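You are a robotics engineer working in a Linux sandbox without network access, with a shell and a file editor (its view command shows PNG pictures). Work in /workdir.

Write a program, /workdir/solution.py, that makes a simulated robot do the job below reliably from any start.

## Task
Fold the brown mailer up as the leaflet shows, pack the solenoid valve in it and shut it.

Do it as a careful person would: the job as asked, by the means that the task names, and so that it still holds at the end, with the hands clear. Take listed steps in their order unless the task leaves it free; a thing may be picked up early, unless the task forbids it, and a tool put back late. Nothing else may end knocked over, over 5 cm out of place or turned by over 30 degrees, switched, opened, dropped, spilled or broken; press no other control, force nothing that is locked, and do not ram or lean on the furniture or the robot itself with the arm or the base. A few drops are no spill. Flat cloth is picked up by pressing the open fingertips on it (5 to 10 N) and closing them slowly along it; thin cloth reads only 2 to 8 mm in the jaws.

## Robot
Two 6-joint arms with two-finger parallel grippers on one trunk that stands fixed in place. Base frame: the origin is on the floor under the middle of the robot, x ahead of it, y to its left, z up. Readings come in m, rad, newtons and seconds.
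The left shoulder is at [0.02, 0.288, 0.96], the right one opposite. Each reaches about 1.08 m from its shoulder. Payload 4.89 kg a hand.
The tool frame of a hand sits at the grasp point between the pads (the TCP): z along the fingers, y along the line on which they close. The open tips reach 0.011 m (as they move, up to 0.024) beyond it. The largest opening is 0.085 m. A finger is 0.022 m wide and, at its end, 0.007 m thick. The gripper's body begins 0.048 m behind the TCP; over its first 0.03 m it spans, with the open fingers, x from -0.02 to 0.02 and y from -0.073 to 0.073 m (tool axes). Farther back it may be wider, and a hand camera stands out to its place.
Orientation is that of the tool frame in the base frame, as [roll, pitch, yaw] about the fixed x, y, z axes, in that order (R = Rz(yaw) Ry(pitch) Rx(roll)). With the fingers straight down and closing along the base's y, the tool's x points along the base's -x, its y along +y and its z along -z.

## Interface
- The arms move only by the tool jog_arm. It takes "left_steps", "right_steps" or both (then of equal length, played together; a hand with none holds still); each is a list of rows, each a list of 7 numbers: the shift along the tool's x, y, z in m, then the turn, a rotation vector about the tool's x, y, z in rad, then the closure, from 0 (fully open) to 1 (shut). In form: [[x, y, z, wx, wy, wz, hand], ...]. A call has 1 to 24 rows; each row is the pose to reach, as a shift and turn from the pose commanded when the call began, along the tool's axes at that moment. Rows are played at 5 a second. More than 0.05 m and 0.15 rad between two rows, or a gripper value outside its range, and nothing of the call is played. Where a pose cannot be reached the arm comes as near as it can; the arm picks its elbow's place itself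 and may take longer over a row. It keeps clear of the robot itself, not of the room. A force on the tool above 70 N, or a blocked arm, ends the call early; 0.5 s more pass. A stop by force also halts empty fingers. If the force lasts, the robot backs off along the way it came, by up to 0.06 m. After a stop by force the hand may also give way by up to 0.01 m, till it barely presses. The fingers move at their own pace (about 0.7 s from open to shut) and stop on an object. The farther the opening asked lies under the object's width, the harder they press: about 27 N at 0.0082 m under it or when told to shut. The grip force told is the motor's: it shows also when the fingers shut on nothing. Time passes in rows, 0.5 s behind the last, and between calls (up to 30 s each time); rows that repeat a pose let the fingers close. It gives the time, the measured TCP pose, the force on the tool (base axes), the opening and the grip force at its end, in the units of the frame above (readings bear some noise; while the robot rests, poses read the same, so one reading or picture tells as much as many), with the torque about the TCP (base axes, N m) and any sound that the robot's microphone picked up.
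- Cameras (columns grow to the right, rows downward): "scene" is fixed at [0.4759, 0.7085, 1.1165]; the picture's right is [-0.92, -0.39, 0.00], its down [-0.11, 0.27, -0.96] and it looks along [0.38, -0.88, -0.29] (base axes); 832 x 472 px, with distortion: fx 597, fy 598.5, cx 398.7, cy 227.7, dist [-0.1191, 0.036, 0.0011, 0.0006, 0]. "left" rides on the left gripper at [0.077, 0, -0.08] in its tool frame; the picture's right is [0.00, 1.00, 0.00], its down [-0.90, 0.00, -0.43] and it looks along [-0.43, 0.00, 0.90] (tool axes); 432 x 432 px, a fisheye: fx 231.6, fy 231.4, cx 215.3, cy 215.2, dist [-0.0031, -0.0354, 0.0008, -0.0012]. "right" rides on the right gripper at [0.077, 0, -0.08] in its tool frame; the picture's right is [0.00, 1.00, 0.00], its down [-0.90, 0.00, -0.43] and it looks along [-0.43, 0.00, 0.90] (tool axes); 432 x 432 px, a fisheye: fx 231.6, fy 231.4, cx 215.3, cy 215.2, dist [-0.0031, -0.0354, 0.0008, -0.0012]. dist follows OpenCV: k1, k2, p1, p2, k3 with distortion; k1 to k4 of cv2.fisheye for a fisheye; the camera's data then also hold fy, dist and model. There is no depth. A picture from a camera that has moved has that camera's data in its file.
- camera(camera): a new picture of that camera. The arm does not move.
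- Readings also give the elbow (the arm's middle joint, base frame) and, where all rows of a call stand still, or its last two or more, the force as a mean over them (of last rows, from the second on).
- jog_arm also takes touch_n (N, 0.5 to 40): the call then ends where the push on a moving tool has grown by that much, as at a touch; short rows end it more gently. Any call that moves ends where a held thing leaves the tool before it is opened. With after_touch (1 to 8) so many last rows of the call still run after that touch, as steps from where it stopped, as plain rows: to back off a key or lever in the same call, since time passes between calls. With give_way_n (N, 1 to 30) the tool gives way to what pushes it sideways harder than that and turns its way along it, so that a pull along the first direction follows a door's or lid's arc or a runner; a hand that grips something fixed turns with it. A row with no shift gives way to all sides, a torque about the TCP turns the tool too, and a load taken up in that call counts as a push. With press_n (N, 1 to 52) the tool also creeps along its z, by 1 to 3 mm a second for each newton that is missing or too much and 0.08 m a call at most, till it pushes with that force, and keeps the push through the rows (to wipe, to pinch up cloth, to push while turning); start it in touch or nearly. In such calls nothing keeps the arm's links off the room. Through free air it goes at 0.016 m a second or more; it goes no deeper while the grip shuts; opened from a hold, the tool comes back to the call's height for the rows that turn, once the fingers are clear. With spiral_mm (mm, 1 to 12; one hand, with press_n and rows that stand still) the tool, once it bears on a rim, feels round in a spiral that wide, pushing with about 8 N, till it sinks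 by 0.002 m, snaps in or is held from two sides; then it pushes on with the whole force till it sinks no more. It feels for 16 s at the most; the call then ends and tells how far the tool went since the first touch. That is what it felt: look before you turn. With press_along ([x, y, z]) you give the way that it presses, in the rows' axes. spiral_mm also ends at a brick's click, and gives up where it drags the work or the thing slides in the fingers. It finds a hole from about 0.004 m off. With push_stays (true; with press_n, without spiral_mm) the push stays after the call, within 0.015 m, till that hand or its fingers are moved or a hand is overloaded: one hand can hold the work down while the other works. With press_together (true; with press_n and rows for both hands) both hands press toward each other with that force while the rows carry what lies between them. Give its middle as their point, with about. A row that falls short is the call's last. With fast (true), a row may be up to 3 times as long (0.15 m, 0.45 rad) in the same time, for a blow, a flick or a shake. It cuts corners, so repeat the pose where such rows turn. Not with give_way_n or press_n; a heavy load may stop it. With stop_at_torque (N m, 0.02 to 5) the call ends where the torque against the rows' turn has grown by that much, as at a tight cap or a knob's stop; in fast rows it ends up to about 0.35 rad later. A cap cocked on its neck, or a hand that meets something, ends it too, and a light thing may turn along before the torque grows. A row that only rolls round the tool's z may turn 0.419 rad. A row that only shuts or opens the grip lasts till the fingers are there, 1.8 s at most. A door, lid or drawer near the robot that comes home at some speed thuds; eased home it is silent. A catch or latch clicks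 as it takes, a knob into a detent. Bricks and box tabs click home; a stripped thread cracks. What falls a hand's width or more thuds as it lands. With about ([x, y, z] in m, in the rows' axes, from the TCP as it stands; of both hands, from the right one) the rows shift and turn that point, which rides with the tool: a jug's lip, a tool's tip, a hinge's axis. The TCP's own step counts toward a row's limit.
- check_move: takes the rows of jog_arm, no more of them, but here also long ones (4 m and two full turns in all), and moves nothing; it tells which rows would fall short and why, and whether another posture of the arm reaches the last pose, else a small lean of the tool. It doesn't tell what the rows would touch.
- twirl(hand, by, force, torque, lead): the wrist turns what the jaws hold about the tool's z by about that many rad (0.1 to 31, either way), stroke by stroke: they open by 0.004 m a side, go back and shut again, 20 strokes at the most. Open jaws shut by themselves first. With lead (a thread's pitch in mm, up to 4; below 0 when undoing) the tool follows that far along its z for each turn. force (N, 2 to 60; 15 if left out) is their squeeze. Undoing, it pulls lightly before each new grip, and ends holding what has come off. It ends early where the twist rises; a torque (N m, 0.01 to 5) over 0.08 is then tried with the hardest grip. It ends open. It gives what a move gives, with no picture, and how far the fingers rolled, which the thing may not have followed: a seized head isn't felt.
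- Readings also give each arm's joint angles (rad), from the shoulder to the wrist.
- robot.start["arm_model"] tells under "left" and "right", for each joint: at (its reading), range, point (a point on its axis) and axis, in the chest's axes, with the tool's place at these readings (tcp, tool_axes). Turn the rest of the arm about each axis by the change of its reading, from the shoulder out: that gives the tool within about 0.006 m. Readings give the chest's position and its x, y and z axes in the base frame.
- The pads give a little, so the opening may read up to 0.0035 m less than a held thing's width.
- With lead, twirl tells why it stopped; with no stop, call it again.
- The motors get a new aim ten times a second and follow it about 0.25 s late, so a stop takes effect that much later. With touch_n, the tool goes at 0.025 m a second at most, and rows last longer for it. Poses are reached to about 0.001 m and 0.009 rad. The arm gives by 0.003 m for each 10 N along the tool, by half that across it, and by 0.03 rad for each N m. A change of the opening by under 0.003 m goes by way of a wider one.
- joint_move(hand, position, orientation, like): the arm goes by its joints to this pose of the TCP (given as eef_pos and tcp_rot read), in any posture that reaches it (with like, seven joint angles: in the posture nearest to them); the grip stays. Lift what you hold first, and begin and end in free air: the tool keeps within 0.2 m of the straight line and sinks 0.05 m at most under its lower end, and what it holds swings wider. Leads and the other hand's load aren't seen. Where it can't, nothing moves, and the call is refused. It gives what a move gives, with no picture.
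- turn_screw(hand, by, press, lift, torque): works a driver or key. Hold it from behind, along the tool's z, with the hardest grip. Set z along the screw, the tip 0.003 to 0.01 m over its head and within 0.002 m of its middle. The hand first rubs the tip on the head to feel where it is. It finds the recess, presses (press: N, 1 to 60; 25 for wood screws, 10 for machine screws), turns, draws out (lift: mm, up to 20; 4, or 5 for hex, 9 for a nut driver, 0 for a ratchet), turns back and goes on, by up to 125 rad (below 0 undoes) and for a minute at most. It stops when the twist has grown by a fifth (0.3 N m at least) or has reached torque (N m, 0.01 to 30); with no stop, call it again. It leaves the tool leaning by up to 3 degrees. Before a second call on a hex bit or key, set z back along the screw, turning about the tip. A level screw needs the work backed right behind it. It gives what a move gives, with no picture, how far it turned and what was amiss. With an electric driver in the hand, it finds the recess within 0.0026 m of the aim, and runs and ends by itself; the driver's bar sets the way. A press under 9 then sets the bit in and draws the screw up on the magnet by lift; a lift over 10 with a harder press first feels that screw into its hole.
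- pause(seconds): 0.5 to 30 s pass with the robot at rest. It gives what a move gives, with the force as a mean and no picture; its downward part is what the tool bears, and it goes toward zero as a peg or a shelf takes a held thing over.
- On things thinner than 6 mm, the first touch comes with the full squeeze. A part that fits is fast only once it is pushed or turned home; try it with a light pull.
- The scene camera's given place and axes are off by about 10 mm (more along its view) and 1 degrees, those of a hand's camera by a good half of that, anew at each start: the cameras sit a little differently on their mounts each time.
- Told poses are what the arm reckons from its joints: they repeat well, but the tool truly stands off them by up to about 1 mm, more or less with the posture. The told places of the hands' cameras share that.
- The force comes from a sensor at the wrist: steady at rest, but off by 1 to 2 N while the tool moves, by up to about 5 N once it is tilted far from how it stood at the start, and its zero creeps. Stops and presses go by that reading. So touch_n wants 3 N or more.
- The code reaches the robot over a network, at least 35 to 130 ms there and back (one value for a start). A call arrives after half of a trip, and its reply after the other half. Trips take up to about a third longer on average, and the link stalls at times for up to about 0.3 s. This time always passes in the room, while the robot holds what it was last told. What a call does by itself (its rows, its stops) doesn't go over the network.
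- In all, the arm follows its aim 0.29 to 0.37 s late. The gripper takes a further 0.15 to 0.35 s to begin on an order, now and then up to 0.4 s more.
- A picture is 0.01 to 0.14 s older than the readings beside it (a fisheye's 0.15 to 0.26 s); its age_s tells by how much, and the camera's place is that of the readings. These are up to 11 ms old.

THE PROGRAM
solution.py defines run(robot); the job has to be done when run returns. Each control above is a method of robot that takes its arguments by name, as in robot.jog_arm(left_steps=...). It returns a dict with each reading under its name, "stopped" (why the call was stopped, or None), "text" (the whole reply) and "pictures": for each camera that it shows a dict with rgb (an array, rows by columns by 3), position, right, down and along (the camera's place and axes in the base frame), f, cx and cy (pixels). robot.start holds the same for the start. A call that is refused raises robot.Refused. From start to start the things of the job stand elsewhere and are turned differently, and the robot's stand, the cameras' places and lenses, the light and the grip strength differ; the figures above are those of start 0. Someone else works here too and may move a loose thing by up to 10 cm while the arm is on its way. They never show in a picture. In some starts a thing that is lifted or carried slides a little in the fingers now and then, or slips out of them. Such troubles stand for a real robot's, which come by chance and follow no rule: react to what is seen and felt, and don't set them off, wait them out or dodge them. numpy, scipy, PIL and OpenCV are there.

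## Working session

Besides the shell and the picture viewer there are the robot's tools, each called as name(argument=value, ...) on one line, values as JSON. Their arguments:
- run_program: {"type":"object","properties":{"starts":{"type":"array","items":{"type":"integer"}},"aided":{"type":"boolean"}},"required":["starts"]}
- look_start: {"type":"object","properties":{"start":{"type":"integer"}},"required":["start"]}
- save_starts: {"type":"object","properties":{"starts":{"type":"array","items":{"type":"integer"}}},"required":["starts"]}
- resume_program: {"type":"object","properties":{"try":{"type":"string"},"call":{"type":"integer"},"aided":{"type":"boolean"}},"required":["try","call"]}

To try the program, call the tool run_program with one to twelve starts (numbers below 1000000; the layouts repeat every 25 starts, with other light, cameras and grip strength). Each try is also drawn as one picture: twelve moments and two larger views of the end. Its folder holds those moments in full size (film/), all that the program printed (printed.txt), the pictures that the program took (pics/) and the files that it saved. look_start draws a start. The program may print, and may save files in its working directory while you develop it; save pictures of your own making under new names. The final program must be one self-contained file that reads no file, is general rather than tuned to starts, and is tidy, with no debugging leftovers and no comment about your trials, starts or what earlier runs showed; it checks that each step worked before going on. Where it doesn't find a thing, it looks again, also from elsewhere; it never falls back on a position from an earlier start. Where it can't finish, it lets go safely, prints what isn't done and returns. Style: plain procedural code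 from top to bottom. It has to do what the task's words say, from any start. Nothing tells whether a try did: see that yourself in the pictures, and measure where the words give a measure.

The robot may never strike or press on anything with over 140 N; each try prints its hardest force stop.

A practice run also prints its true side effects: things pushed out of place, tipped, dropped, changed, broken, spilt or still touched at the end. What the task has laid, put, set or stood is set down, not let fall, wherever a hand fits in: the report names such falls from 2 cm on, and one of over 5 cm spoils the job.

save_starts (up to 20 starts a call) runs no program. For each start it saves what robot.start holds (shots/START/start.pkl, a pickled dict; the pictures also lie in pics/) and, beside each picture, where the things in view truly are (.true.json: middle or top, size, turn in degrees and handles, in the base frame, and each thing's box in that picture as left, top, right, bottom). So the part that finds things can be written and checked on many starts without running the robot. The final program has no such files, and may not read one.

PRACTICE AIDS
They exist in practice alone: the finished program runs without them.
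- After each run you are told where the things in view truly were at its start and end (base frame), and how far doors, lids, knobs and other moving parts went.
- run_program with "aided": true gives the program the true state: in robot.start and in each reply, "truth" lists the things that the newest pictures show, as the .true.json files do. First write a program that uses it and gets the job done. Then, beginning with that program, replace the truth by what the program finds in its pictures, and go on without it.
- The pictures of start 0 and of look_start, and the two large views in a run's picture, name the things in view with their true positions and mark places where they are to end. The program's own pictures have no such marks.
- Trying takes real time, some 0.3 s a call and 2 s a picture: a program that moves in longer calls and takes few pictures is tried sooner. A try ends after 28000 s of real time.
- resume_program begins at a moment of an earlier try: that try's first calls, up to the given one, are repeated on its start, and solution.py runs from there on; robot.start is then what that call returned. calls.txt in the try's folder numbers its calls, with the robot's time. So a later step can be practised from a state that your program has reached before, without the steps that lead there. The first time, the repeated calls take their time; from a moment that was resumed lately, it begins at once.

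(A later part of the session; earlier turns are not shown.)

run_program(starts=[111,136,115,140,104,123,106,122], aided=true)

```text
start 111: the program ran to its end; ended at 92 s after 64 calls; force stops 0; side effects: none; picture: runs/058_start111/film.png
truly, at the start (base frame, m): brown mailer middle [0.838, 0.088, 0.741], turned 56.0 degrees; solenoid valve middle [0.88, -0.205, 0.753], turned 122.0 degrees; brown mailer inside top [0.834, 0.09, 0.743], turned 56.0 degrees; brown mailer tuck flap middle [0.641, 0.221, 0.741], turned to -0.0 degrees (shut 90.0, open 0.0); brown mailer left lid wing middle [0.646, 0.095, 0.741], turned to 0.0 degrees (shut 90.0, open 0.0); brown mailer lid middle [0.704, 0.179, 0.741], turned to -0.0 degrees (shut 90.0, open 0.0); brown mailer left inner wall middle [0.735, -0.063, 0.741], turned to 0.0 degrees (shut 90.0, open 0.0); brown mailer right lid wing middle [0.761, 0.263, 0.741], turned to 0.0 degrees (shut 90.0, open 0.0); brown mailer left wall top middle [0.752, -0.038, 0.741], turned to 0.0 degrees (shut 90.0, open 0.0); brown mailer left back ear middle [0.708, 0.039, 0.741], turned to 0.0 degrees (shut 90.0, open 0.0); brown mailer back wall middle [0.77, 0.134, 0.741], turned to -0.0 degrees (shut 90.0, open 0.0); brown mailer left outer wall middle [0.77, -0.012, 0.741], turned to -0.0 degrees (shut 90.0, open 0.0); brown mailer left front ear middle [0.84, -0.051, 0.741], turned to -0.0 degrees (shut 90.0, open 0.0)
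truly, at the end (base frame, m): brown mailer middle [0.612, 0.0, 0.742], turned -89.0 degrees; solenoid valve middle [0.88, -0.205, 0.753], turned 122.0 degrees; brown mailer inside top [0.616, 0.0, 0.743], turned -89.0 degrees; brown mailer left back ear middle [0.69, 0.115, 0.742], turned to 0.8 degrees (shut 90.0, open 0.0); brown mailer left wall top middle [0.609, 0.152, 0.742], turned to 0.3 degrees (shut 90.0, open 0.0); brown mailer right wall top middle [0.615, -0.152, 0.742], turned to -0.0 degrees (shut 90.0, open 0.0); brown mailer left outer wall middle [0.61, 0.121, 0.742], turned to 0.0 degrees (shut 90.0, open 0.0); brown mailer right outer wall middle [0.614, -0.121, 0.742], turned to 0.1 degrees (shut 90.0, open 0.0); brown mailer right back ear middle [0.694, -0.112, 0.742], turned to 0.7 degrees (shut 90.0, open 0.0); brown mailer left inner wall middle [0.609, 0.182, 0.742], turned to 0.2 degrees (shut 90.0, open 0.0); brown mailer right inner wall middle [0.615, -0.182, 0.742], turned to -0.0 degrees (shut 90.0, open 0.0); brown mailer left lid wing middle [0.773, 0.105, 0.742], turned to 0.5 degrees (shut 90.0, open 0.0); brown mailer right front ear middle [0.534, -0.115, 0.742], turned to 0.5 degrees (shut 90.0, open 0.0); brown mailer left front ear middle [0.53, 0.112, 0.742], turned to 0.3 degrees (shut 90.0, open 0.0); brown mailer right lid wing middle [0.776, -0.099, 0.742], turned to 0.6 degrees (shut 90.0, open 0.0); brown mailer back wall middle [0.694, 0.002, 0.742], turned to 0.0 degrees (shut 90.0, open 0.0)
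truly, parts that move: brown mailer tuck flap turns from 90 (shut) to 0 (open) degrees: -0 at the start, -0 to 0.7 on the way, 0.7 at the end; brown mailer left lid wing turns from 90 (shut) to 0 (open) degrees: 0 at the start, 0 to 0.5 on the way, 0.5 at the end; brown mailer lid turns from 90 (shut) to 0 (open) degrees: -0 at the start, -0 to 0.1 on the way, 0 at the end; brown mailer left inner wall turns from 90 (shut) to 0 (open) degrees: 0 at the start, 0 to 0.3 on the way, 0.2 at the end; brown mailer right lid wing turns from 90 (shut) to 0 (open) degrees: 0 at the start, 0 to 0.6 on the way, 0.6 at the end; brown mailer left wall top turns from 90 (shut) to 0 (open) degrees: 0 at the start, 0 to 0.4 on the way, 0.3 at the end; brown mailer left back ear turns from 90 (shut) to 0 (open) degrees: 0 at the start, 0 to 0.9 on the way, 0.8 at the end; brown mailer back wall turns from 90 (shut) to 0 (open) degrees: -0 at the start, -0.2 to -0 on the way, 0 at the end
ok

start 136: the program ran to its end; ended at 110 s after 75 calls; force stops 0; side effects: none; picture: runs/058_start136/film.png
truly, at the start (base frame, m): brown mailer middle [0.838, 0.088, 0.741], turned 56.0 degrees; solenoid valve middle [0.88, -0.205, 0.753], turned 122.0 degrees; brown mailer inside top [0.834, 0.09, 0.743], turned 56.0 degrees; brown mailer tuck flap middle [0.641, 0.221, 0.741], turned to -0.0 degrees (shut 90.0, open 0.0); brown mailer lid middle [0.704, 0.179, 0.741], turned to -0.0 degrees (shut 90.0, open 0.0); brown mailer left lid wing middle [0.646, 0.095, 0.741], turned to 0.0 degrees (shut 90.0, open 0.0); brown mailer right lid wing middle [0.761, 0.263, 0.741], turned to 0.0 degrees (shut 90.0, open 0.0); brown mailer back wall middle [0.77,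 0.134, 0.741], turned to -0.0 degrees (shut 90.0, open 0.0); brown mailer left back ear middle [0.708, 0.039, 0.741], turned to 0.0 degrees (shut 90.0, open 0.0); brown mailer left inner wall middle [0.735, -0.063, 0.741], turned to 0.0 degrees (shut 90.0, open 0.0); brown mailer right back ear middle [0.835, 0.227, 0.741], turned to 0.0 degrees (shut 90.0, open 0.0); brown mailer left wall top middle [0.752, -0.038, 0.741], turned to 0.0 degrees (shut 90.0, open 0.0); brown mailer left outer wall middle [0.77, -0.012, 0.741], turned to -0.0 degrees (shut 90.0, open 0.0)
truly, at the end (base frame, m): brown mailer middle [0.613, -0.001, 0.742], turned -89.0 degrees; solenoid valve middle [0.713, -0.34, 0.753], turned 90.0 degrees; brown mailer inside top [0.617, -0.001, 0.743], turned -89.0 degrees; brown mailer right wall top middle [0.615, -0.153, 0.742], turned to 0.0 degrees (shut 90.0, open 0.0); brown mailer left back ear middle [0.691, 0.113, 0.742], turned to 1.0 degrees (shut 90.0, open 0.0); brown mailer right outer wall middle [0.615, -0.122, 0.742], turned to 0.1 degrees (shut 90.0, open 0.0); brown mailer right back ear middle [0.695, -0.113, 0.742], turned to 0.7 degrees (shut 90.0, open 0.0); brown mailer left wall top middle [0.61, 0.151, 0.742], turned to 0.3 degrees (shut 90.0, open 0.0); brown mailer left outer wall middle [0.611, 0.12, 0.742], turned to 0.2 degrees (shut 90.0, open 0.0); brown mailer left inner wall middle [0.61, 0.181, 0.742], turned to 0.2 degrees (shut 90.0, open 0.0); brown mailer right inner wall middle [0.616, -0.183, 0.742], turned to -0.0 degrees (shut 90.0, open 0.0); brown mailer right front ear middle [0.534, -0.116, 0.742], turned to 0.5 degrees (shut 90.0, open 0.0); brown mailer left lid wing middle [0.773, 0.103, 0.742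], turned to 0.6 degrees (shut 90.0, open 0.0); brown mailer right lid wing middle [0.777, -0.101, 0.742], turned to 0.6 degrees (shut 90.0, open 0.0); brown mailer left front ear middle [0.531, 0.111, 0.742], turned to 0.4 degrees (shut 90.0, open 0.0); brown mailer back wall middle [0.694, 0.0, 0.742], turned to 0.0 degrees (shut 90.0, open 0.0)
truly, parts that move: brown mailer tuck flap turns from 90 (shut) to 0 (open) degrees: -0 at the start, -0 to 0.7 on the way, 0.6 at the end; brown mailer lid turns from 90 (shut) to 0 (open) degrees: -0 at the start, -0 to 0.1 on the way, 0 at the end; brown mailer left lid wing turns from 90 (shut) to 0 (open) degrees: 0 at the start, 0 to 0.7 on the way, 0.6 at the end; brown mailer right lid wing turns from 90 (shut) to 0 (open) degrees: 0 at the start, 0 to 0.6 on the way, 0.6 at the end; brown mailer back wall turns from 90 (shut) to 0 (open) degrees: -0 at the start, -0.1 to -0 on the way, 0 at the end; brown mailer left back ear turns from 90 (shut) to 0 (open) degrees: 0 at the start, 0 to 1 on the way, 1 at the end; brown mailer left inner wall turns from 90 (shut) to 0 (open) degrees: 0 at the start, 0 to 0.2 on the way, 0.2 at the end; brown mailer right back ear turns from 90 (shut) to 0 (open) degrees: 0 at the start, 0 to 0.7 on the way, 0.7 at the end
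ok

start 115: the program ran to its end; ended at 109 s after 68 calls; force stops 0; side effects: none; picture: runs/058_start115/film.png
truly, at the start (base frame, m): brown mailer middle [0.848, -0.051, 0.741], turned 136.0 degrees; solenoid valve middle [0.919, -0.31, 0.753], turned 30.0 degrees; brown mailer inside top [0.846, -0.054, 0.743], turned 136.0 degrees; brown mailer right inner wall middle [0.718, 0.076, 0.741], turned to 0.0 degrees (shut 90.0, open 0.0); brown mailer right wall top middle [0.74, 0.055, 0.741], turned to 0.0 degrees (shut 90.0, open 0.0); brown mailer tuck flap middle [0.682, -0.221, 0.741], turned to -0.0 degrees (shut 90.0, open 0.0); brown mailer right outer wall middle [0.762, 0.034, 0.741], turned to -0.0 degrees (shut 90.0, open 0.0); brown mailer right back ear middle [0.711, -0.029, 0.741], turned to 0.0 degrees (shut 90.0, open 0.0); brown mailer right front ear middle [0.823, 0.086, 0.741], turned to -0.0 degrees (shut 90.0, open 0.0); brown mailer right lid wing middle [0.662, -0.096, 0.741], turned to 0.0 degrees (shut 90.0, open 0.0); brown mailer lid middle [0.736, -0.166, 0.741], turned to -0.0 degrees (shut 90.0, open 0.0); brown mailer left lid wing middle [0.808, -0.238, 0.741], turned to 0.0 degrees (shut 90.0, open 0.0); brown mailer back wall middle [0.791, -0.109, 0.741], turned to -0.0 degrees (shut 90.0, open 0.0); brown mailer front wall middle [0.905, 0.007, 0.741], turned to 0.0 degrees (shut 90.0, open 0.0)
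truly, at the end (base frame, m): brown mailer middle [0.71, 0.0, 0.742], turned -90.0 degrees; solenoid valve middle [0.81, -0.4, 0.753], turned 90.0 degrees; brown mailer inside top [0.714, 0.0, 0.743], turned -90.0 degrees; brown mailer right back ear middle [0.789, -0.114, 0.742], turned to 1.0 degrees (shut 90.0, open 0.0); brown mailer left back ear middle [0.791, 0.113, 0.742], turned to 0.8 degrees (shut 90.0, open 0.0); brown mailer left wall top middle [0.711, 0.152, 0.742], turned to 0.0 degrees (shut 90.0, open 0.0); brown mailer left outer wall middle [0.711, 0.121, 0.742], turned to 0.1 degrees (shut 90.0, open 0.0); brown mailer right wall top middle [0.709, -0.152, 0.742], turned to -0.1 degrees (shut 90.0, open 0.0); brown mailer right outer wall middle [0.709, -0.121, 0.742], turned to 0.2 degrees (shut 90.0, open 0.0); brown mailer left inner wall middle [0.711, 0.182, 0.742], turned to 0.0 degrees (shut 90.0, open 0.0); brown mailer right inner wall middle [0.709, -0.182, 0.742], turned to -0.0 degrees (shut 90.0, open 0.0); brown mailer right lid wing middle [0.872, -0.103, 0.742], turned to 0.8 degrees (shut 90.0, open 0.0); brown mailer left lid wing middle [0.873, 0.101, 0.742], turned to 0.5 degrees (shut 90.0, open 0.0); brown mailer left front ear middle [0.63, 0.114, 0.742], turned to 0.5 degrees (shut 90.0, open 0.0); brown mailer right front ear middle [0.629, -0.113, 0.742], turned to 0.6 degrees (shut 90.0, open 0.0); brown mailer back wall middle [0.792, -0.001, 0.741], turned to 0.0 degrees (shut 90.0, open 0.0)
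truly, parts that move: brown mailer right inner wall turns from 90 (shut) to 0 (open) degrees: 0 at the start, 0 to 0 on the way, -0 at the end; brown mailer right wall top turns from 90 (shut) to 0 (open) degrees: 0 at the start, -0.1 to 0 on the way, -0.1 at the end; brown mailer tuck flap turns from 90 (shut) to 0 (open) degrees: -0 at the start, -0 to 0.7 on the way, 0.7 at the end; brown mailer right outer wall turns from 90 (shut) to 0 (open) degrees: -0 at the start, -0 to 0.3 on the way, 0.2 at the end; brown mailer right back ear turns from 90 (shut) to 0 (open) degrees: 0 at the start, 0 to 1 on the way, 1 at the end; brown mailer right front ear turns from 90 (shut) to 0 (open) degrees: -0 at the start, -0 to 0.6 on the way, 0.6 at the end; brown mailer right lid wing turns from 90 (shut) to 0 (open) degrees: 0 at the start, 0 to 0.8 on the way, 0.8 at the end; brown mailer lid turns from 90 (shut) to 0 (open) degrees: -0 at the start, -0 to 0.2 on the way, 0 at the end
ok

start 140: the program ran to its end; ended at 119 s after 77 calls; force stops 1, the hardest at 70 N; side effects: none; picture: runs/058_start140/film.png
truly, at the start (base frame, m): brown mailer middle [0.848, -0.051, 0.741], turned 136.0 degrees; solenoid valve middle [0.919, -0.31, 0.753], turned 30.0 degrees; brown mailer inside top [0.846, -0.054, 0.743], turned 136.0 degrees; brown mailer tuck flap middle [0.682, -0.221, 0.741], turned to -0.0 degrees (shut 90.0, open 0.0); brown mailer right inner wall middle [0.718, 0.076, 0.741], turned to 0.0 degrees (shut 90.0, open 0.0); brown mailer right wall top middle [0.74, 0.055, 0.741], turned to 0.0 degrees (shut 90.0, open 0.0); brown mailer lid middle [0.736, -0.166, 0.741], turned to -0.0 degrees (shut 90.0, open 0.0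); brown mailer left lid wing middle [0.808, -0.238, 0.741], turned to 0.0 degrees (shut 90.0, open 0.0); brown mailer right outer wall middle [0.762, 0.034, 0.741], turned to -0.0 degrees (shut 90.0, open 0.0); brown mailer right lid wing middle [0.662, -0.096, 0.741], turned to 0.0 degrees (shut 90.0, open 0.0); brown mailer right back ear middle [0.711, -0.029, 0.741], turned to 0.0 degrees (shut 90.0, open 0.0); brown mailer right front ear middle [0.823, 0.086, 0.741], turned to -0.0 degrees (shut 90.0, open 0.0); brown mailer back wall middle [0.791, -0.109, 0.741], turned to -0.0 degrees (shut 90.0, open 0.0); brown mailer left back ear middle [0.874, -0.187, 0.741], turned to 0.0 degrees (shut 90.0, open 0.0); brown mailer left outer wall middle [0.935, -0.135, 0.741], turned to -0.0 degrees (shut 90.0, open 0.0)
truly, at the end (base frame, m): brown mailer middle [0.712, 0.0, 0.742], turned -91.0 degrees; solenoid valve middle [0.811, -0.399, 0.753], turned 90.0 degrees; brown mailer inside top [0.716, 0.0, 0.743], turned -91.0 degrees; brown mailer left wall top middle [0.715, 0.152, 0.742], turned to 0.0 degrees (shut 90.0, open 0.0); brown mailer right back ear middle [0.79, -0.114, 0.742], turned to 1.0 degrees (shut 90.0, open 0.0); brown mailer left outer wall middle [0.714, 0.121, 0.742], turned to 0.1 degrees (shut 90.0, open 0.0); brown mailer left back ear middle [0.794, 0.113, 0.742], turned to 0.7 degrees (shut 90.0, open 0.0); brown mailer right wall top middle [0.709, -0.151, 0.742], turned to -0.1 degrees (shut 90.0, open 0.0); brown mailer right outer wall middle [0.71, -0.121, 0.742], turned to 0.1 degrees (shut 90.0, open 0.0); brown mailer left inner wall middle [0.715, 0.183, 0.742], turned to 0.0 degrees (shut 90.0, open 0.0); brown mailer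 right inner wall middle [0.709, -0.182, 0.742], turned to -0.0 degrees (shut 90.0, open 0.0); brown mailer left front ear middle [0.634, 0.115, 0.742], turned to 0.8 degrees (shut 90.0, open 0.0); brown mailer right lid wing middle [0.873, -0.104, 0.742], turned to 0.7 degrees (shut 90.0, open 0.0); brown mailer left lid wing middle [0.876, 0.1, 0.742], turned to 0.5 degrees (shut 90.0, open 0.0); brown mailer right front ear middle [0.63, -0.112, 0.742], turned to 0.4 degrees (shut 90.0, open 0.0); brown mailer back wall middle [0.794, -0.001, 0.742], turned to 0.0 degrees (shut 90.0, open 0.0)
truly, parts that move: brown mailer tuck flap turns from 90 (shut) to 0 (open) degrees: -0 at the start, -0 to 0.5 on the way, 0.5 at the end; brown mailer right inner wall turns from 90 (shut) to 0 (open) degrees: 0 at the start, 0 to 0 on the way, -0 at the end; brown mailer right wall top turns from 90 (shut) to 0 (open) degrees: 0 at the start, -0.1 to 0 on the way, -0.1 at the end; brown mailer lid turns from 90 (shut) to 0 (open) degrees: -0 at the start, -0 to 0.1 on the way, 0 at the end; brown mailer left lid wing turns from 90 (shut) to 0 (open) degrees: 0 at the start, 0 to 0.5 on the way, 0.5 at the end; brown mailer right outer wall turns from 90 (shut) to 0 (open) degrees: -0 at the start, -0 to 0.1 on the way, 0.1 at the end; brown mailer right lid wing turns from 90 (shut) to 0 (open) degrees: 0 at the start, 0 to 0.7 on the way, 0.7 at the end; brown mailer right back ear turns from 90 (shut) to 0 (open) degrees: 0 at the start, 0 to 1.2 on the way, 1 at the end
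ok

start 104: the program ran to its end; ended at 79 s after 57 calls; force stops 0; side effects: none; picture: runs/058_start104/film.png
truly, at the start (base frame, m): brown mailer middle [0.789, -0.03, 0.741], turned 35.0 degrees; solenoid valve middle [0.903, -0.323, 0.753], turned 88.0 degrees; brown mailer inside top [0.787, -0.027, 0.743], turned 35.0 degrees; brown mailer tuck flap middle [0.655, 0.165, 0.741], turned to -0.0 degrees (shut 90.0, open 0.0); brown mailer left lid wing middle [0.613, 0.046, 0.741], turned to 0.0 degrees (shut 90.0, open 0.0); brown mailer lid middle [0.698, 0.103, 0.741], turned to -0.0 degrees (shut 90.0, open 0.0); brown mailer back wall middle [0.743, 0.037, 0.741], turned to -0.0 degrees (shut 90.0, open 0.0); brown mailer left back ear middle [0.651, -0.029, 0.741], turned to 0.0 degrees (shut 90.0, open 0.0); brown mailer right lid wing middle [0.781, 0.161, 0.741], turned to 0.0 degrees (shut 90.0, open 0.0); brown mailer left inner wall middle [0.639, -0.134, 0.741], turned to 0.0 degrees (shut 90.0, open 0.0); brown mailer right back ear middle [0.838, 0.1, 0.741], turned to 0.0 degrees (shut 90.0, open 0.0); brown mailer left wall top middle [0.664, -0.116, 0.741], turned to 0.0 degrees (shut 90.0, open 0.0); brown mailer left outer wall middle [0.69, -0.099, 0.741], turned to -0.0 degrees (shut 90.0, open 0.0); brown mailer left front ear middle [0.741, -0.161, 0.741], turned to -0.0 degrees (shut 90.0, open 0.0); brown mailer right outer wall middle [0.889, 0.038, 0.741], turned to -0.0 degrees (shut 90.0, open 0.0); brown mailer right wall top middle [0.915, 0.056, 0.741], turned to 0.0 degrees (shut 90.0, open 0.0)
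truly, at the end (base frame, m): brown mailer middle [0.662, 0.001, 0.742], turned -89.0 degrees; solenoid valve middle [0.903, -0.323, 0.753], turned 88.0 degrees; brown mailer inside top [0.666, 0.001, 0.743], turned -89.0 degrees; brown mailer right wall top middle [0.664, -0.151, 0.742], turned to -0.0 degrees (shut 90.0, open 0.0); brown mailer left back ear middle [0.74, 0.116, 0.742], turned to 0.7 degrees (shut 90.0, open 0.0); brown mailer right outer wall middle [0.664, -0.12, 0.742], turned to 0.1 degrees (shut 90.0, open 0.0); brown mailer right back ear middle [0.744, -0.111, 0.742], turned to 0.8 degrees (shut 90.0, open 0.0); brown mailer left wall top middle [0.66, 0.153, 0.742], turned to -0.0 degrees (shut 90.0, open 0.0); brown mailer left outer wall middle [0.66, 0.122, 0.742], turned to 0.1 degrees (shut 90.0, open 0.0); brown mailer right inner wall middle [0.665, -0.181, 0.742], turned to -0.0 degrees (shut 90.0, open 0.0); brown mailer left inner wall middle [0.659, 0.183, 0.742], turned to -0.0 degrees (shut 90.0, open 0.0); brown mailer right front ear middle [0.584, -0.114, 0.742], turned to 0.5 degrees (shut 90.0, open 0.0); brown mailer left lid wing middle [0.823, 0.106, 0.742], turned to 0.6 degrees (shut 90.0, open 0.0); brown mailer left front ear middle [0.58, 0.113, 0.742], turned to 0.5 degrees (shut 90.0, open 0.0); brown mailer right lid wing middle [0.826, -0.098, 0.742], turned to 0.6 degrees (shut 90.0, open 0.0); brown mailer back wall middle [0.744, 0.002, 0.742], turned to 0.0 degrees (shut 90.0, open 0.0)
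truly, parts that move: brown mailer tuck flap turns from 90 (shut) to 0 (open) degrees: -0 at the start, -0 to 0.7 on the way, 0.6 at the end; brown mailer left lid wing turns from 90 (shut) to 0 (open) degrees: 0 at the start, 0 to 0.6 on the way, 0.6 at the end; brown mailer lid turns from 90 (shut) to 0 (open) degrees: -0 at the start, -0 to 0.1 on the way, 0 at the end; brown mailer back wall turns from 90 (shut) to 0 (open) degrees: -0 at the start, -0.2 to -0 on the way, 0 at the end; brown mailer left back ear turns from 90 (shut) to 0 (open) degrees: 0 at the start, 0 to 0.7 on the way, 0.7 at the end; brown mailer right lid wing turns from 90 (shut) to 0 (open) degrees: 0 at the start, 0 to 0.6 on the way, 0.6 at the end; brown mailer left inner wall turns from 90 (shut) to 0 (open) degrees: 0 at the start, 0 to 0 on the way, -0 at the end; brown mailer right back ear turns from 90 (shut) to 0 (open) degrees: 0 at the start, 0 to 0.8 on the way, 0.8 at the end
ok

start 123: the program ran to its end; ended at 100 s after 68 calls; force stops 0; side effects: none; picture: runs/058_start123/film.png
truly, at the start (base frame, m): brown mailer middle [0.789, -0.123, 0.741], turned 32.0 degrees; solenoid valve middle [0.818, -0.279, 0.753], turned 75.0 degrees; brown mailer inside top [0.787, -0.12, 0.743], turned 32.0 degrees; brown mailer tuck flap middle [0.664, 0.079, 0.741], turned to -0.0 degrees (shut 90.0, open 0.0); brown mailer lid middle [0.704, 0.014, 0.741], turned to -0.0 degrees (shut 90.0, open 0.0); brown mailer left lid wing middle [0.617, -0.039, 0.741], turned to 0.0 degrees (shut 90.0, open 0.0); brown mailer right lid wing middle [0.79, 0.068, 0.741], turned to 0.0 degrees (shut 90.0, open 0.0); brown mailer left front ear middle [0.735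, -0.251, 0.741], turned to -0.0 degrees (shut 90.0, open 0.0); brown mailer left inner wall middle [0.634, -0.219, 0.741], turned to 0.0 degrees (shut 90.0, open 0.0); brown mailer back wall middle [0.746, -0.054, 0.741], turned to -0.0 degrees (shut 90.0, open 0.0); brown mailer left wall top middle [0.66, -0.203, 0.741], turned to 0.0 degrees (shut 90.0, open 0.0); brown mailer left back ear middle [0.65, -0.115, 0.741], turned to 0.0 degrees (shut 90.0, open 0.0); brown mailer left outer wall middle [0.686, -0.187, 0.741], turned to -0.0 degrees (shut 90.0, open 0.0); brown mailer right back ear middle [0.843, 0.005, 0.741], turned to 0.0 degrees (shut 90.0, open 0.0); brown mailer front wall middle [0.832, -0.192, 0.741], turned to 0.0 degrees (shut 90.0, open 0.0)
truly, at the end (base frame, m): brown mailer middle [0.611, 0.0, 0.742], turned -89.0 degrees; solenoid valve middle [0.681, -0.38, 0.753], turned 90.0 degrees; brown mailer inside top [0.615, 0.0, 0.743], turned -89.0 degrees; brown mailer right wall top middle [0.614, -0.152, 0.742], turned to 0.1 degrees (shut 90.0, open 0.0); brown mailer left back ear middle [0.689, 0.115, 0.742], turned to 0.7 degrees (shut 90.0, open 0.0); brown mailer right back ear middle [0.693, -0.112, 0.742], turned to 0.9 degrees (shut 90.0, open 0.0); brown mailer right outer wall middle [0.613, -0.121, 0.742], turned to 0.1 degrees (shut 90.0, open 0.0); brown mailer left wall top middle [0.609, 0.152, 0.742], turned to -0.0 degrees (shut 90.0, open 0.0); brown mailer left outer wall middle [0.609, 0.121, 0.742], turned to 0.1 degrees (shut 90.0, open 0.0); brown mailer right inner wall middle [0.614, -0.182, 0.742], turned to -0.0 degrees (shut 90.0, open 0.0); brown mailer left inner wall middle [0.608, 0.182, 0.742],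 turned to -0.0 degrees (shut 90.0, open 0.0); brown mailer left lid wing middle [0.772, 0.105, 0.742], turned to 0.7 degrees (shut 90.0, open 0.0); brown mailer right front ear middle [0.533, -0.115, 0.742], turned to 0.5 degrees (shut 90.0, open 0.0); brown mailer right lid wing middle [0.775, -0.099, 0.742], turned to 0.7 degrees (shut 90.0, open 0.0); brown mailer left front ear middle [0.529, 0.112, 0.742], turned to 0.4 degrees (shut 90.0, open 0.0); brown mailer back wall middle [0.693, 0.001, 0.742], turned to 0.0 degrees (shut 90.0, open 0.0)
truly, parts that move: brown mailer tuck flap turns from 90 (shut) to 0 (open) degrees: -0 at the start, -0 to 1 on the way, 0.9 at the end; brown mailer lid turns from 90 (shut) to 0 (open) degrees: -0 at the start, -0 to 0.2 on the way, 0 at the end; brown mailer left lid wing turns from 90 (shut) to 0 (open) degrees: 0 at the start, 0 to 0.7 on the way, 0.7 at the end; brown mailer right lid wing turns from 90 (shut) to 0 (open) degrees: 0 at the start, 0 to 0.7 on the way, 0.7 at the end; brown mailer left front ear turns from 90 (shut) to 0 (open) degrees: -0 at the start, -0 to 0.5 on the way, 0.4 at the end; brown mailer left inner wall turns from 90 (shut) to 0 (open) degrees: 0 at the start, 0 to 0 on the way, -0 at the end; brown mailer back wall turns from 90 (shut) to 0 (open) degrees: -0 at the start, -0.2 to -0 on the way, 0 at the end; brown mailer left wall top turns from 90 (shut) to 0 (open) degrees: 0 at the start, 0 to 0 on the way, -0 at the end
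ok

start 106: the program ran to its end; ended at 40 s after 29 calls; force stops 0; side effects: none; picture: runs/058_start106/film.png
truly, at the start (base frame, m): brown mailer middle [0.727, 0.037, 0.741], turned -63.0 degrees; solenoid valve middle [0.938, -0.218, 0.753], turned 97.0 degrees; brown mailer inside top [0.731, 0.039, 0.743], turned -63.0 degrees; brown mailer right front ear middle [0.707, -0.1, 0.741], turned to -0.0 degrees (shut 90.0, open 0.0); brown mailer left inner wall middle [0.645, 0.199, 0.741], turned to 0.0 degrees (shut 90.0, open 0.0); brown mailer left wall top middle [0.658, 0.172, 0.741], turned to 0.0 degrees (shut 90.0, open 0.0); brown mailer left front ear middle [0.604, 0.102, 0.741], turned to -0.0 degrees (shut 90.0, open 0.0); brown mailer front wall middle [0.655, 0.0, 0.741], turned to 0.0 degrees (shut 90.0, open 0.0); brown mailer left outer wall middle [0.672, 0.145, 0.741], turned to -0.0 degrees (shut 90.0, open 0.0); brown mailer right inner wall middle [0.81, -0.125, 0.741], turned to 0.0 degrees (shut 90.0, open 0.0); brown mailer right wall top middle [0.796, -0.098, 0.741], turned to 0.0 degrees (shut 90.0, open 0.0); brown mailer right outer wall middle [0.782, -0.071, 0.741], turned to -0.0 degrees (shut 90.0, open 0.0); brown mailer left back ear middle [0.747, 0.175, 0.741], turned to 0.0 degrees (shut 90.0, open 0.0); brown mailer right back ear middle [0.85, -0.028, 0.741], turned to 0.0 degrees (shut 90.0, open 0.0); brown mailer left lid wing middle [0.826, 0.201, 0.741], turned to 0.0 degrees (shut 90.0, open 0.0)
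truly, at the end (base frame, m): brown mailer middle [0.612, 0.0, 0.742], turned -90.0 degrees; solenoid valve middle [0.938, -0.218, 0.753], turned 97.0 degrees; brown mailer inside top [0.616, 0.0, 0.743], turned -90.0 degrees; brown mailer left wall top middle [0.612, 0.152, 0.742], turned to 0.0 degrees (shut 90.0, open 0.0); brown mailer left back ear middle [0.692, 0.114, 0.742], turned to 0.2 degrees (shut 90.0, open 0.0); brown mailer right back ear middle [0.693, -0.113, 0.742], turned to 0.4 degrees (shut 90.0, open 0.0); brown mailer right wall top middle [0.613, -0.152, 0.742], turned to -0.0 degrees (shut 90.0, open 0.0); brown mailer left outer wall middle [0.612, 0.121, 0.742], turned to 0.1 degrees (shut 90.0, open 0.0); brown mailer right outer wall middle [0.613, -0.121, 0.742], turned to 0.2 degrees (shut 90.0, open 0.0); brown mailer left inner wall middle [0.612, 0.182, 0.742], turned to 0.0 degrees (shut 90.0, open 0.0); brown mailer right inner wall middle [0.613, -0.182, 0.742], turned to 0.0 degrees (shut 90.0, open 0.0); brown mailer left lid wing middle [0.774, 0.102, 0.742], turned to 0.1 degrees (shut 90.0, open 0.0); brown mailer right lid wing middle [0.775, -0.102, 0.742], turned to 0.1 degrees (shut 90.0, open 0.0); brown mailer left front ear middle [0.532, 0.113, 0.742], turned to 0.1 degrees (shut 90.0, open 0.0); brown mailer right front ear middle [0.532, -0.114, 0.742], turned to 0.0 degrees (shut 90.0, open 0.0); brown mailer back wall middle [0.694, 0.0, 0.742], turned to 0.0 degrees (shut 90.0, open 0.0)
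truly, parts that move: brown mailer right front ear turns from 90 (shut) to 0 (open) degrees: -0 at the start, -0 to -0 on the way, 0 at the end; brown mailer left inner wall turns from 90 (shut) to 0 (open) degrees: 0 at the start, 0 to 0 on the way, 0 at the end; brown mailer left wall top turns from 90 (shut) to 0 (open) degrees: 0 at the start, 0 to 0 on the way, 0 at the end; brown mailer left front ear turns from 90 (shut) to 0 (open) degrees: -0 at the start, -0 to 0.1 on the way, 0.1 at the end; brown mailer front wall turns from 90 (shut) to 0 (open) degrees: 0 at the start, 0 to 0.1 on the way, 0.1 at the end; brown mailer left outer wall turns from 90 (shut) to 0 (open) degrees: -0 at the start, -0 to 0.1 on the way, 0.1 at the end; brown mailer right inner wall turns from 90 (shut) to 0 (open) degrees: 0 at the start, 0 to 0 on the way, 0 at the end; brown mailer right wall top turns from 90 (shut) to 0 (open) degrees: 0 at the start, 0 to 0 on the way, -0 at the end
ok

start 122: the program ran to its end; ended at 80 s after 54 calls; force stops 0; side effects: none; picture: runs/058_start122/film.png
truly, at the start (base frame, m): brown mailer middle [0.784, -0.099, 0.741], turned -24.0 degrees; solenoid valve middle [0.823, -0.304, 0.753], turned 131.0 degrees; brown mailer inside top [0.786, -0.096, 0.743], turned -24.0 degrees; brown mailer left inner wall middle [0.618, -0.025, 0.741], turned to 0.0 degrees (shut 90.0, open 0.0); brown mailer left wall top middle [0.646, -0.038, 0.741], turned to 0.0 degrees (shut 90.0, open 0.0); brown mailer left back ear middle [0.713, 0.02, 0.741], turned to 0.0 degrees (shut 90.0, open 0.0); brown mailer left outer wall middle [0.674, -0.05, 0.741], turned to -0.0 degrees (shut 90.0, open 0.0); brown mailer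 left lid wing middle [0.757, 0.09, 0.741], turned to 0.0 degrees (shut 90.0, open 0.0); brown mailer left front ear middle [0.648, -0.126, 0.741], turned to -0.0 degrees (shut 90.0, open 0.0); brown mailer front wall middle [0.751, -0.174, 0.741], turned to 0.0 degrees (shut 90.0, open 0.0); brown mailer back wall middle [0.818, -0.025, 0.741], turned to -0.0 degrees (shut 90.0, open 0.0); brown mailer lid middle [0.85, 0.048, 0.741], turned to -0.0 degrees (shut 90.0, open 0.0); brown mailer tuck flap middle [0.881, 0.118, 0.741], turned to -0.0 degrees (shut 90.0, open 0.0); brown mailer right front ear middle [0.855, -0.219, 0.741], turned to -0.0 degrees (shut 90.0, open 0.0)
truly, at the end (base frame, m): brown mailer middle [0.611, -0.001, 0.742], turned -90.0 degrees; solenoid valve middle [0.711, -0.359, 0.753], turned 90.0 degrees; brown mailer inside top [0.615, -0.001, 0.743], turned -90.0 degrees; brown mailer left back ear middle [0.69, 0.113, 0.742], turned to 0.8 degrees (shut 90.0, open 0.0); brown mailer right wall top middle [0.612, -0.153, 0.742], turned to 0.0 degrees (shut 90.0, open 0.0); brown mailer left wall top middle [0.61, 0.151, 0.742], turned to -0.0 degrees (shut 90.0, open 0.0); brown mailer right back ear middle [0.692, -0.114, 0.742], turned to 0.8 degrees (shut 90.0, open 0.0); brown mailer right outer wall middle [0.612, -0.122, 0.742], turned to 0.1 degrees (shut 90.0, open 0.0); brown mailer left outer wall middle [0.61, 0.12, 0.742], turned to 0.2 degrees (shut 90.0, open 0.0); brown mailer right inner wall middle [0.612, -0.183, 0.742], turned to 0.0 degrees (shut 90.0, open 0.0); brown mailer left inner wall middle [0.609, 0.181, 0.742], turned to -0.1 degrees (shut 90.0, open 0.0); brown mailer left lid wing middle [0.772, 0.102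, 0.742], turned to 0.6 degrees (shut 90.0, open 0.0); brown mailer right front ear middle [0.532, -0.115, 0.742], turned to 0.5 degrees (shut 90.0, open 0.0); brown mailer right lid wing middle [0.774, -0.102, 0.742], turned to 0.7 degrees (shut 90.0, open 0.0); brown mailer left front ear middle [0.53, 0.112, 0.742], turned to 0.4 degrees (shut 90.0, open 0.0); brown mailer back wall middle [0.693, 0.0, 0.741], turned to 0.0 degrees (shut 90.0, open 0.0)
truly, parts that move: brown mailer left inner wall turns from 90 (shut) to 0 (open) degrees: 0 at the start, -0.1 to 0 on the way, -0.1 at the end; brown mailer left wall top turns from 90 (shut) to 0 (open) degrees: 0 at the start, -0.1 to 0 on the way, -0 at the end; brown mailer left back ear turns from 90 (shut) to 0 (open) degrees: 0 at the start, 0 to 0.8 on the way, 0.8 at the end; brown mailer left outer wall turns from 90 (shut) to 0 (open) degrees: -0 at the start, -0 to 0.2 on the way, 0.2 at the end; brown mailer left lid wing turns from 90 (shut) to 0 (open) degrees: 0 at the start, 0 to 0.6 on the way, 0.6 at the end; brown mailer left front ear turns from 90 (shut) to 0 (open) degrees: -0 at the start, -0 to 0.5 on the way, 0.4 at the end; brown mailer front wall turns from 90 (shut) to 0 (open) degrees: 0 at the start, 0 to 0.2 on the way, 0.2 at the end; brown mailer back wall turns from 90 (shut) to 0 (open) degrees: -0 at the start, -0 to -0 on the way, 0 at the end
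ok
```

```bash
cd /workdir && for r in runs/058_start*; do echo "$(basename $r): $(grep -E '== slide|passed' $r/log.txt | sed -E 's/.*slide at ([^ ]*) err.*/\1/; s/.*passed.*/STOP/' | tr '\n' ' ')"; done; for r in runs/050_start1{04,15,22} runs/057_start1{36,48}; do echo "$(basename $r): $(grep -E '== slide|passed' $r/log.txt | sed -E 's/.*slide at ([^ ]*) err.*/\1/; s/.*passed.*/STOP/' | tr '\n' ' ')"; done
```

```text
058_start104: 0.159,-0.031,34.5 0.140,-0.055,9.3 0.125,-0.052,-12.8 0.106,-0.043,-37.9 0.075,-0.025,-70.8 0.037,0.002,-94.4 0.032,0.000,-89.2 
058_start106: 0.147,0.037,-62.9 0.035,-0.003,-92.9 0.031,-0.000,-89.7 
058_start111: 0.257,0.087,55.5 0.166,-0.038,21.3 0.141,-0.056,-0.5 0.113,-0.049,-21.5 0.089,-0.038,-46.9 0.053,-0.016,-79.1 0.031,0.001,-94.0 0.032,0.000,-89.1 
058_start115: 0.168,-0.051,135.5 0.133,0.063,170.9 0.126,0.052,-168.0 0.112,0.048,-142.6 0.093,0.031,-114.2 0.039,0.004,-88.2 0.030,-0.000,-90.5 
058_start122: 0.206,-0.099,-23.8 0.109,-0.035,-49.0 0.054,-0.013,-80.2 0.032,0.001,-92.7 0.032,-0.001,-89.2 
058_start123: 0.209,-0.123,32.1 0.142,-0.049,3.8 0.127,-0.051,-17.4 0.096,-0.043,-45.5 0.053,-0.015,-78.9 0.032,0.002,-93.2 0.031,-0.001,-88.9 
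058_start136: 0.258,0.088,55.6 0.173,-0.033,24.6 0.147,-0.056,3.5 0.129,-0.054,-14.0 0.111,-0.046,-35.3 0.080,-0.028,-64.3 0.036,-0.003,-93.3 0.033,-0.001,-89.3 
058_start140: 0.168,-0.051,135.5 0.130,0.056,170.4 0.122,0.053,-169.6 STOP 0.120,0.053,-168.8 0.106,0.046,-146.8 0.085,0.034,-119.1 0.033,0.001,-84.4 0.031,0.000,-91.2 
050_start104: 0.159,-0.031,34.4 0.145,-0.059,7.7 0.122,-0.050,-17.8 0.091,-0.038,-48.6 0.042,-0.007,-87.7 0.029,0.001,-91.0 
050_start115: 0.168,-0.051,135.5 0.132,0.062,172.0 0.120,0.051,-163.7 0.096,0.042,-133.9 0.047,0.012,-96.2 0.030,-0.002,-87.7 0.030,0.001,-90.9 
050_start122: 0.206,-0.099,-23.8 0.086,-0.024,-63.1 0.032,0.001,-97.5 0.031,-0.001,-87.7 0.030,0.001,-90.7 
057_start136: 0.258,0.088,55.6 0.161,-0.040,19.1 0.139,-0.055,-1.8 0.127,-0.051,-20.4 STOP 0.110,-0.040,-34.3 0.086,-0.030,-62.7 0.035,-0.002,-95.6 0.031,0.000,-88.7 
057_start148: 0.209,-0.124,31.9 0.136,-0.051,1.6 0.123,-0.050,-17.8 0.095,-0.042,-44.3 0.046,-0.014,-80.0 0.033,0.002,-93.2 0.031,-0.001,-89.1 
```

```bash
cd /workdir && ls && ls src && cat build.sh && wc -l src/*.py && diff -r src tmp/src_057 | head -60
```

```text
__pycache__
build.sh
dev
dev_old
last.sh
lg.sh
mk.sh
pics
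res.py
rl.sh
runs
sh.sh
shots
solution.py
src
start0
tmp
a_motion.py
aided.py
b_model.py
c_vision.py
d_steps.py
dbg.py
e_run.py
r.py
x.py
#!/bin/bash
# usage: build.sh RUNFILE...   (development build with dbg.py)
cd /workdir; cat src/a_motion.py src/b_model.py src/c_vision.py src/d_steps.py > solution.py
for f in "$@"; do cat src/$f.py >> solution.py; done; python3 -m py_compile solution.py
  193 src/a_motion.py
   88 src/aided.py
   66 src/b_model.py
  214 src/c_vision.py
  436 src/d_steps.py
   92 src/dbg.py
  261 src/e_run.py
   20 src/r.py
   16 src/x.py
 1386 total
diff -r src/e_run.py tmp/src_057/e_run.py
186d185
<     move(right=lookout(S.mailer, 'right'))
diff -r src/x.py tmp/src_057/x.py
3c3,8
< SLIDING_PRESS = 9
---
> def rel(label):
>     v = D.truth.get('solenoid valve')
>     if v:
>         log(f"[{D.calls} {S.last['clock']:.1f}] {label}", 'in tool', np.round(to_local(measured('right'), v['centre'])).tolist(), 'z %.0f' % ((v['centre'][2] - TABLE) * 1000), 'tilt', v['tilt'], 'yaw', v['yaw'], 'w %.1f' % opening('right'), 'F', np.round(S.last['right_ft_force'], 1).tolist(), 'T', np.round(S.last['right_torque'], 2).tolist())
>     else:
>         log(f"[{D.calls} {S.last['clock']:.1f}] {label}", 'unseen', 'w %.1f' % opening('right'))
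12,16c17,37
<         move_valve_aside()
<         bring_blank_to_edge()
<         print('ok')
<     except Failed as t:
<         print('Not done', t)
---
>         move(left=raised(lookout(lying(S.edge + 0.1, 0.1, -90), 'left'), 80))
>         views = S.views
>         G = lying(S.edge + 0.14, -0.40, -90)
>         for k in range(3):
>             V = seek_valve(views)
>             grip = pick_valve(V)
>             rel('picked')
>             ok = bool(grip)
>             for p in [(40, 0, 15), (0, 0, 15), (-60, 0, 78), (-140, 0, 78), (-60, 0, 78), (0, 0, 78), (0, 0, 40)]:
>                 ok = ok and carry_valve(grip, G, [p])
>                 rel(str(p))
>                 if not ok:
>                     break
>                 if p == (-140, 0, 78):
>                     look(['right'])
>             if ok:
>                 put_valve(grip, G, [], 0)
>             rel('released')
>             views = look(['right'])
>     except (Failed, robot.Refused) as trouble:
>         print('Not done', trouble)
```

```bash
cd /workdir && cat src/a_motion.py src/b_model.py
```

```text
"""Folds the mailer, packs the solenoid valve in it and shuts it.

The blank is slid to the table's front edge, where a finger can get under its panels.
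Places on it are given in mm in its own frame M: x to the right, y towards the lid, z up from the table.
A pose is a pair: the tool frame in the base frame, and the closure of the fingers.
"""
import re
from types import SimpleNamespace

import cv2
import numpy as np
from scipy.spatial.transform import Rotation

TABLE = 0.740
OPENING = 85.4
HANDS = ('left', 'right')
SIGN = {'left': -1, 'right': 1}
OTHER = {'left': 'right', 'right': 'left'}
UP = np.array([0, 0, 1.0])
RIGHT_SHOULDER = np.array([0.06, -0.42, TABLE])

S = SimpleNamespace()


class Failed(Exception):
    """A step cannot be finished."""


# ---------------------------------------------------------------- geometry

def unit(v):
    return np.asarray(v, float) / np.linalg.norm(v)


def rot(axis, degrees):
    return Rotation.from_rotvec(unit(axis) * np.radians(degrees)).as_matrix()


def frame(R=np.eye(3), p=(0, 0, 0)):
    T = np.eye(4)
    T[:3, :3], T[:3, 3] = R, p
    return T


def lying(x, y, yaw):
    """The frame of a thing that lies on the table."""
    return frame(rot(UP, yaw), [x, y, TABLE])


def yaw_of(T):
    return np.degrees(np.arctan2(T[1, 0], T[0, 0]))


def wrap(degrees):
    return (degrees + 180) % 360 - 180


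def to_base(M, mm):
    return np.asarray(mm, float) / 1000 @ M[:3, :3].T + M[:3, 3]


def to_local(M, points):
    return (np.asarray(points, float) - M[:3, 3]) @ M[:3, :3] * 1000


def gap(A, B):
    return np.linalg.norm(A[:3, 3] - B[:3, 3]), Rotation.from_matrix(A[:3, :3].T @ B[:3, :3]).magnitude()


def between(A, B, t):
    turn = Rotation.from_matrix(A[:3, :3].T @ B[:3, :3]).as_rotvec()
    return frame(A[:3, :3] @ Rotation.from_rotvec(turn * t).as_matrix(), A[:3, 3] + t * (B[:3, 3] - A[:3, 3]))


# ---------------------------------------------------------------- hand poses

def tip_reach(width):
    """How far (mm) the fingertips stand beyond the TCP at an opening."""
    return np.sqrt(57.5 ** 2 - (width / 2 - 5.7) ** 2) - 33


def lean(side, tilt, roll=0):
    """Tool axes of a hand that leans towards the azimuth `side`; at roll 0 its camera is on the low side."""
    return rot(UP, side) @ rot([0, 1, 0], tilt) @ np.diag([1.0, -1, -1]) @ rot(UP, roll)


def sided(hand, side, tilt, roll=0):
    """lean() as written for the right hand, mirrored for the left."""
    return lean(side, tilt, roll) if hand == 'right' else lean(180 - side, tilt, -roll)


def tool(M, tip, axes, width=0):
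    """The pose with the middle of the fingertips at `tip`."""
    return M @ frame(axes, (np.asarray(tip, float) - axes[:, 2] * tip_reach(width)) / 1000), 1 - width / OPENING


def touch(M, point, normal, axes):
    """The pose in which the shut fingertips just touch a plane."""
    x, y, z = np.abs(unit(normal) @ axes)
    return tool(M, np.asarray(point, float) + unit(normal) * (11 * x + max(7.5 * y, 13.5 * y - 10 * z)), axes)


def raised(pose, mm):
    return frame(p=UP * mm / 1000) @ pose[0], pose[1]


def drawn(pose, mm):
    return pose[0] @ frame(p=-UP * mm / 1000), pose[1]


def opened(pose, width):
    return pose[0], 1 - width / OPENING


# ---------------------------------------------------------------- moving

def measured(hand):
    return frame(Rotation.from_euler('xyz', S.last[hand + '_tcp_rot']).as_matrix(), S.last[hand + '_eef_pos'])


def opening(hand):
    return S.last[hand + '_width'] * 1000


def tip_height(hand):
    return (to_base(measured(hand), UP * tip_reach(opening(hand)))[2] - TABLE) * 1000


def resync(hand):
    S.aim[hand] = measured(hand), S.aim[hand][1]


def interpolate(ways, step):
    """Rows that take the hands through their poses together, in steps that jog_arm accepts."""
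    rows, at = [], {hand: S.aim[hand] for hand in ways}
    for i in range(max(map(len, ways.values()))):
        to = {hand: way[min(i, len(way) - 1)] for hand, way in ways.items()}
        gaps = np.array([gap(at[hand][0], to[hand][0]) for hand in ways])
        count = max(1, int(np.ceil((gaps / [step / 1000, 0.14]).max() - 0.01)))
        for t in np.arange(1, count + 1) / count:
            rows.append({hand: (between(at[hand][0], to[hand][0], t), at[hand][1] + t * (to[hand][1] - at[hand][1])) for hand in ways})
        at = to
    return rows


def as_step(hand, pose):
    T = np.linalg.inv(S.aim[hand][0]) @ pose[0]
    return [*T[:3, 3].tolist(), *Rotation.from_matrix(T[:3, :3]).as_rotvec().tolist(), float(np.clip(pose[1], 0, 1))]


def move(step=40, rest=0, carrying=False, **options):
    """Takes `left` and `right` through a pose or a list of poses; False where a touch or a lost load ended it."""
    ways = {hand: options.pop(hand) for hand in HANDS if hand in options}
    rows = interpolate({hand: way if isinstance(way, list) else [way] for hand, way in ways.items()}, step)
    rows += rows[-1:] * rest
    while rows:
        rows = interpolate({hand: [row[hand] for row in rows] for hand in ways}, step)
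        call, rows = rows[:24], rows[24:]
        S.last = S.robot.jog_arm(**{hand + '_steps': [as_step(hand, row[hand]) for row in call] for hand in ways}, **options)
        note()
        S.clicks += ''.join(re.findall('heard:.*', S.last['text'])).count('click')
        S.aim.update(call[-1])
        stopped = S.last['stopped']
        for hand in ways:
            if stopped or 'press_n' in options or hand + ' hand out of reach' in S.last['text']:
                resync(hand)
        if not stopped:
            continue
        lost = 'left the tool' in stopped
        if lost and not carrying:
            rows = call[max(1, int(re.search(r'row (\d+)', stopped)[1]) - 1):] + rows
        elif lost or 'touch_n' in options:
            return False
        else:
            raise Failed('an arm was stopped: ' + stopped)
    return True


def wait(seconds):
    S.last = S.robot.pause(seconds=seconds)
    note()


def press(hand, newtons):
    """Presses straight down, and keeps doing so until the hand is moved."""
    down = S.aim[hand][0][:3, :3].T @ -UP
    move(**{hand: S.aim[hand]}, rest=6, press_n=newtons, push_stays=True, press_along=down.tolist())


def let_go(hand, mm=25):
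    """Lifts a pressing hand; the arm's give is gone then, so its aim is known again."""
    move(**{hand: raised(S.aim[hand], mm)}, rest=2)
    resync(hand)


# ---------------------------------------------------------------- the mailer's shape

THICK = 3


def mirrored(half):
    return half + [(-x, y) for x, y in half[::-1]]


def mailer_parts():
    """name -> (parent, a point of the crease, its axis, outline when flat)"""
    parts = {'base': (None, None, None, mirrored([(93.2, -54), (93.2, 54)])),
             'front wall': ('base', (0, -54), (-1, 0, 0), mirrored([(90, -108.6), (90, -54)])),
             'back wall': ('base', (0, 54), (1, 0, 0), mirrored([(90, 54), (90, 108.5)])),
             'lid': ('back wall', (0, 108.5), (1, 0, 0), mirrored([(82, 108.5), (82, 213.5)])),
             'tuck flap': ('lid', (0, 213.5), (1, 0, 0), mirrored([(78, 213.5), (78, 242), (75.5, 251.5), (68.5, 258.7), (59, 261.3)]))}
    ear = [(90, 57.2), (135, 57.2), (139.8, 61), (139.8, 91.5), (115, 106.3), (90, 107.2)]
    sides = {'front ear': ('front wall', 90, [(x, -y) for x, y in ear]),
             'back ear': ('back wall', 90, ear),
             'outer wall': ('base', 93.2, [(93.2, -55.3), (148.2, -55.3), (148.2, 55.3), (93.2, 55.3)]),
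             'wall top': ('outer wall', 148.2, [(148.2, -51.5), (155, -51.5), (155, 51.5), (148.2, 51.5)]),
             'inner wall': ('wall top', 155, [(155, -51.5), (207.6, -48.7), (207.6, 48.7), (155, 51.5)]),
             'wing': ('lid', 82, [(82, 111.5), (92, 114.5), (102, 121.5), (111, 131.5), (120, 143.5), (128, 156), (128, 191), (82, 207)])}
    for side, s in SIGN.items():
        for name, (parent, x, outline) in sides.items():
            parent = f'{side} {parent}' if parent in sides else parent
            parts[f'{side} {name}'] = parent, (s * x, 0), (0, -s, 0), [(s * a, b) for a, b in outline]
    return parts


def shape(parts):
    """Adds points along each part's rim, with the rim's outward direction."""
    model = {}
    for name, (parent, point, axis, outline) in parts.items():
        corners = np.array(outline, float)
        rim, outward = [], []
        for a, b in zip(corners, np.roll(corners, -1, 0)):
            count = int(np.linalg.norm(b - a) / 4) + 1
            normal = unit([b[1] - a[1], a[0] - b[0], 0])
            rim += [[*(a + (b - a) * (i + 0.5) / count), 0] for i in range(count)]
            outward += [normal * np.sign(normal[:2] @ (a - corners.mean(0)))] * count
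        model[name] = SimpleNamespace(parent=parent, point=point, axis=axis, corners=corners, rim=np.array(rim), outward=np.array(outward))
    return model


MAILER = shape(mailer_parts())


def part_frames(M, fold):
    """For each part, what takes its flat coordinates (mm) to the base frame."""
    frames = {}
    for name, part in MAILER.items():
        if part.parent is None:
            frames[name] = M @ np.diag([0.001, 0.001, 0.001, 1]) @ frame(p=UP * THICK / 2)
        elif name in fold:
            R, p = rot(part.axis, fold[name]), np.array([*part.point, 0.0])
            frames[name] = frames[part.parent] @ frame(R, p - R @ p)
        else:
            frames[name] = frames[part.parent]
    return frames


def placed(F, points):
    return points @ F[:3, :3].T + F[:3, 3]
```

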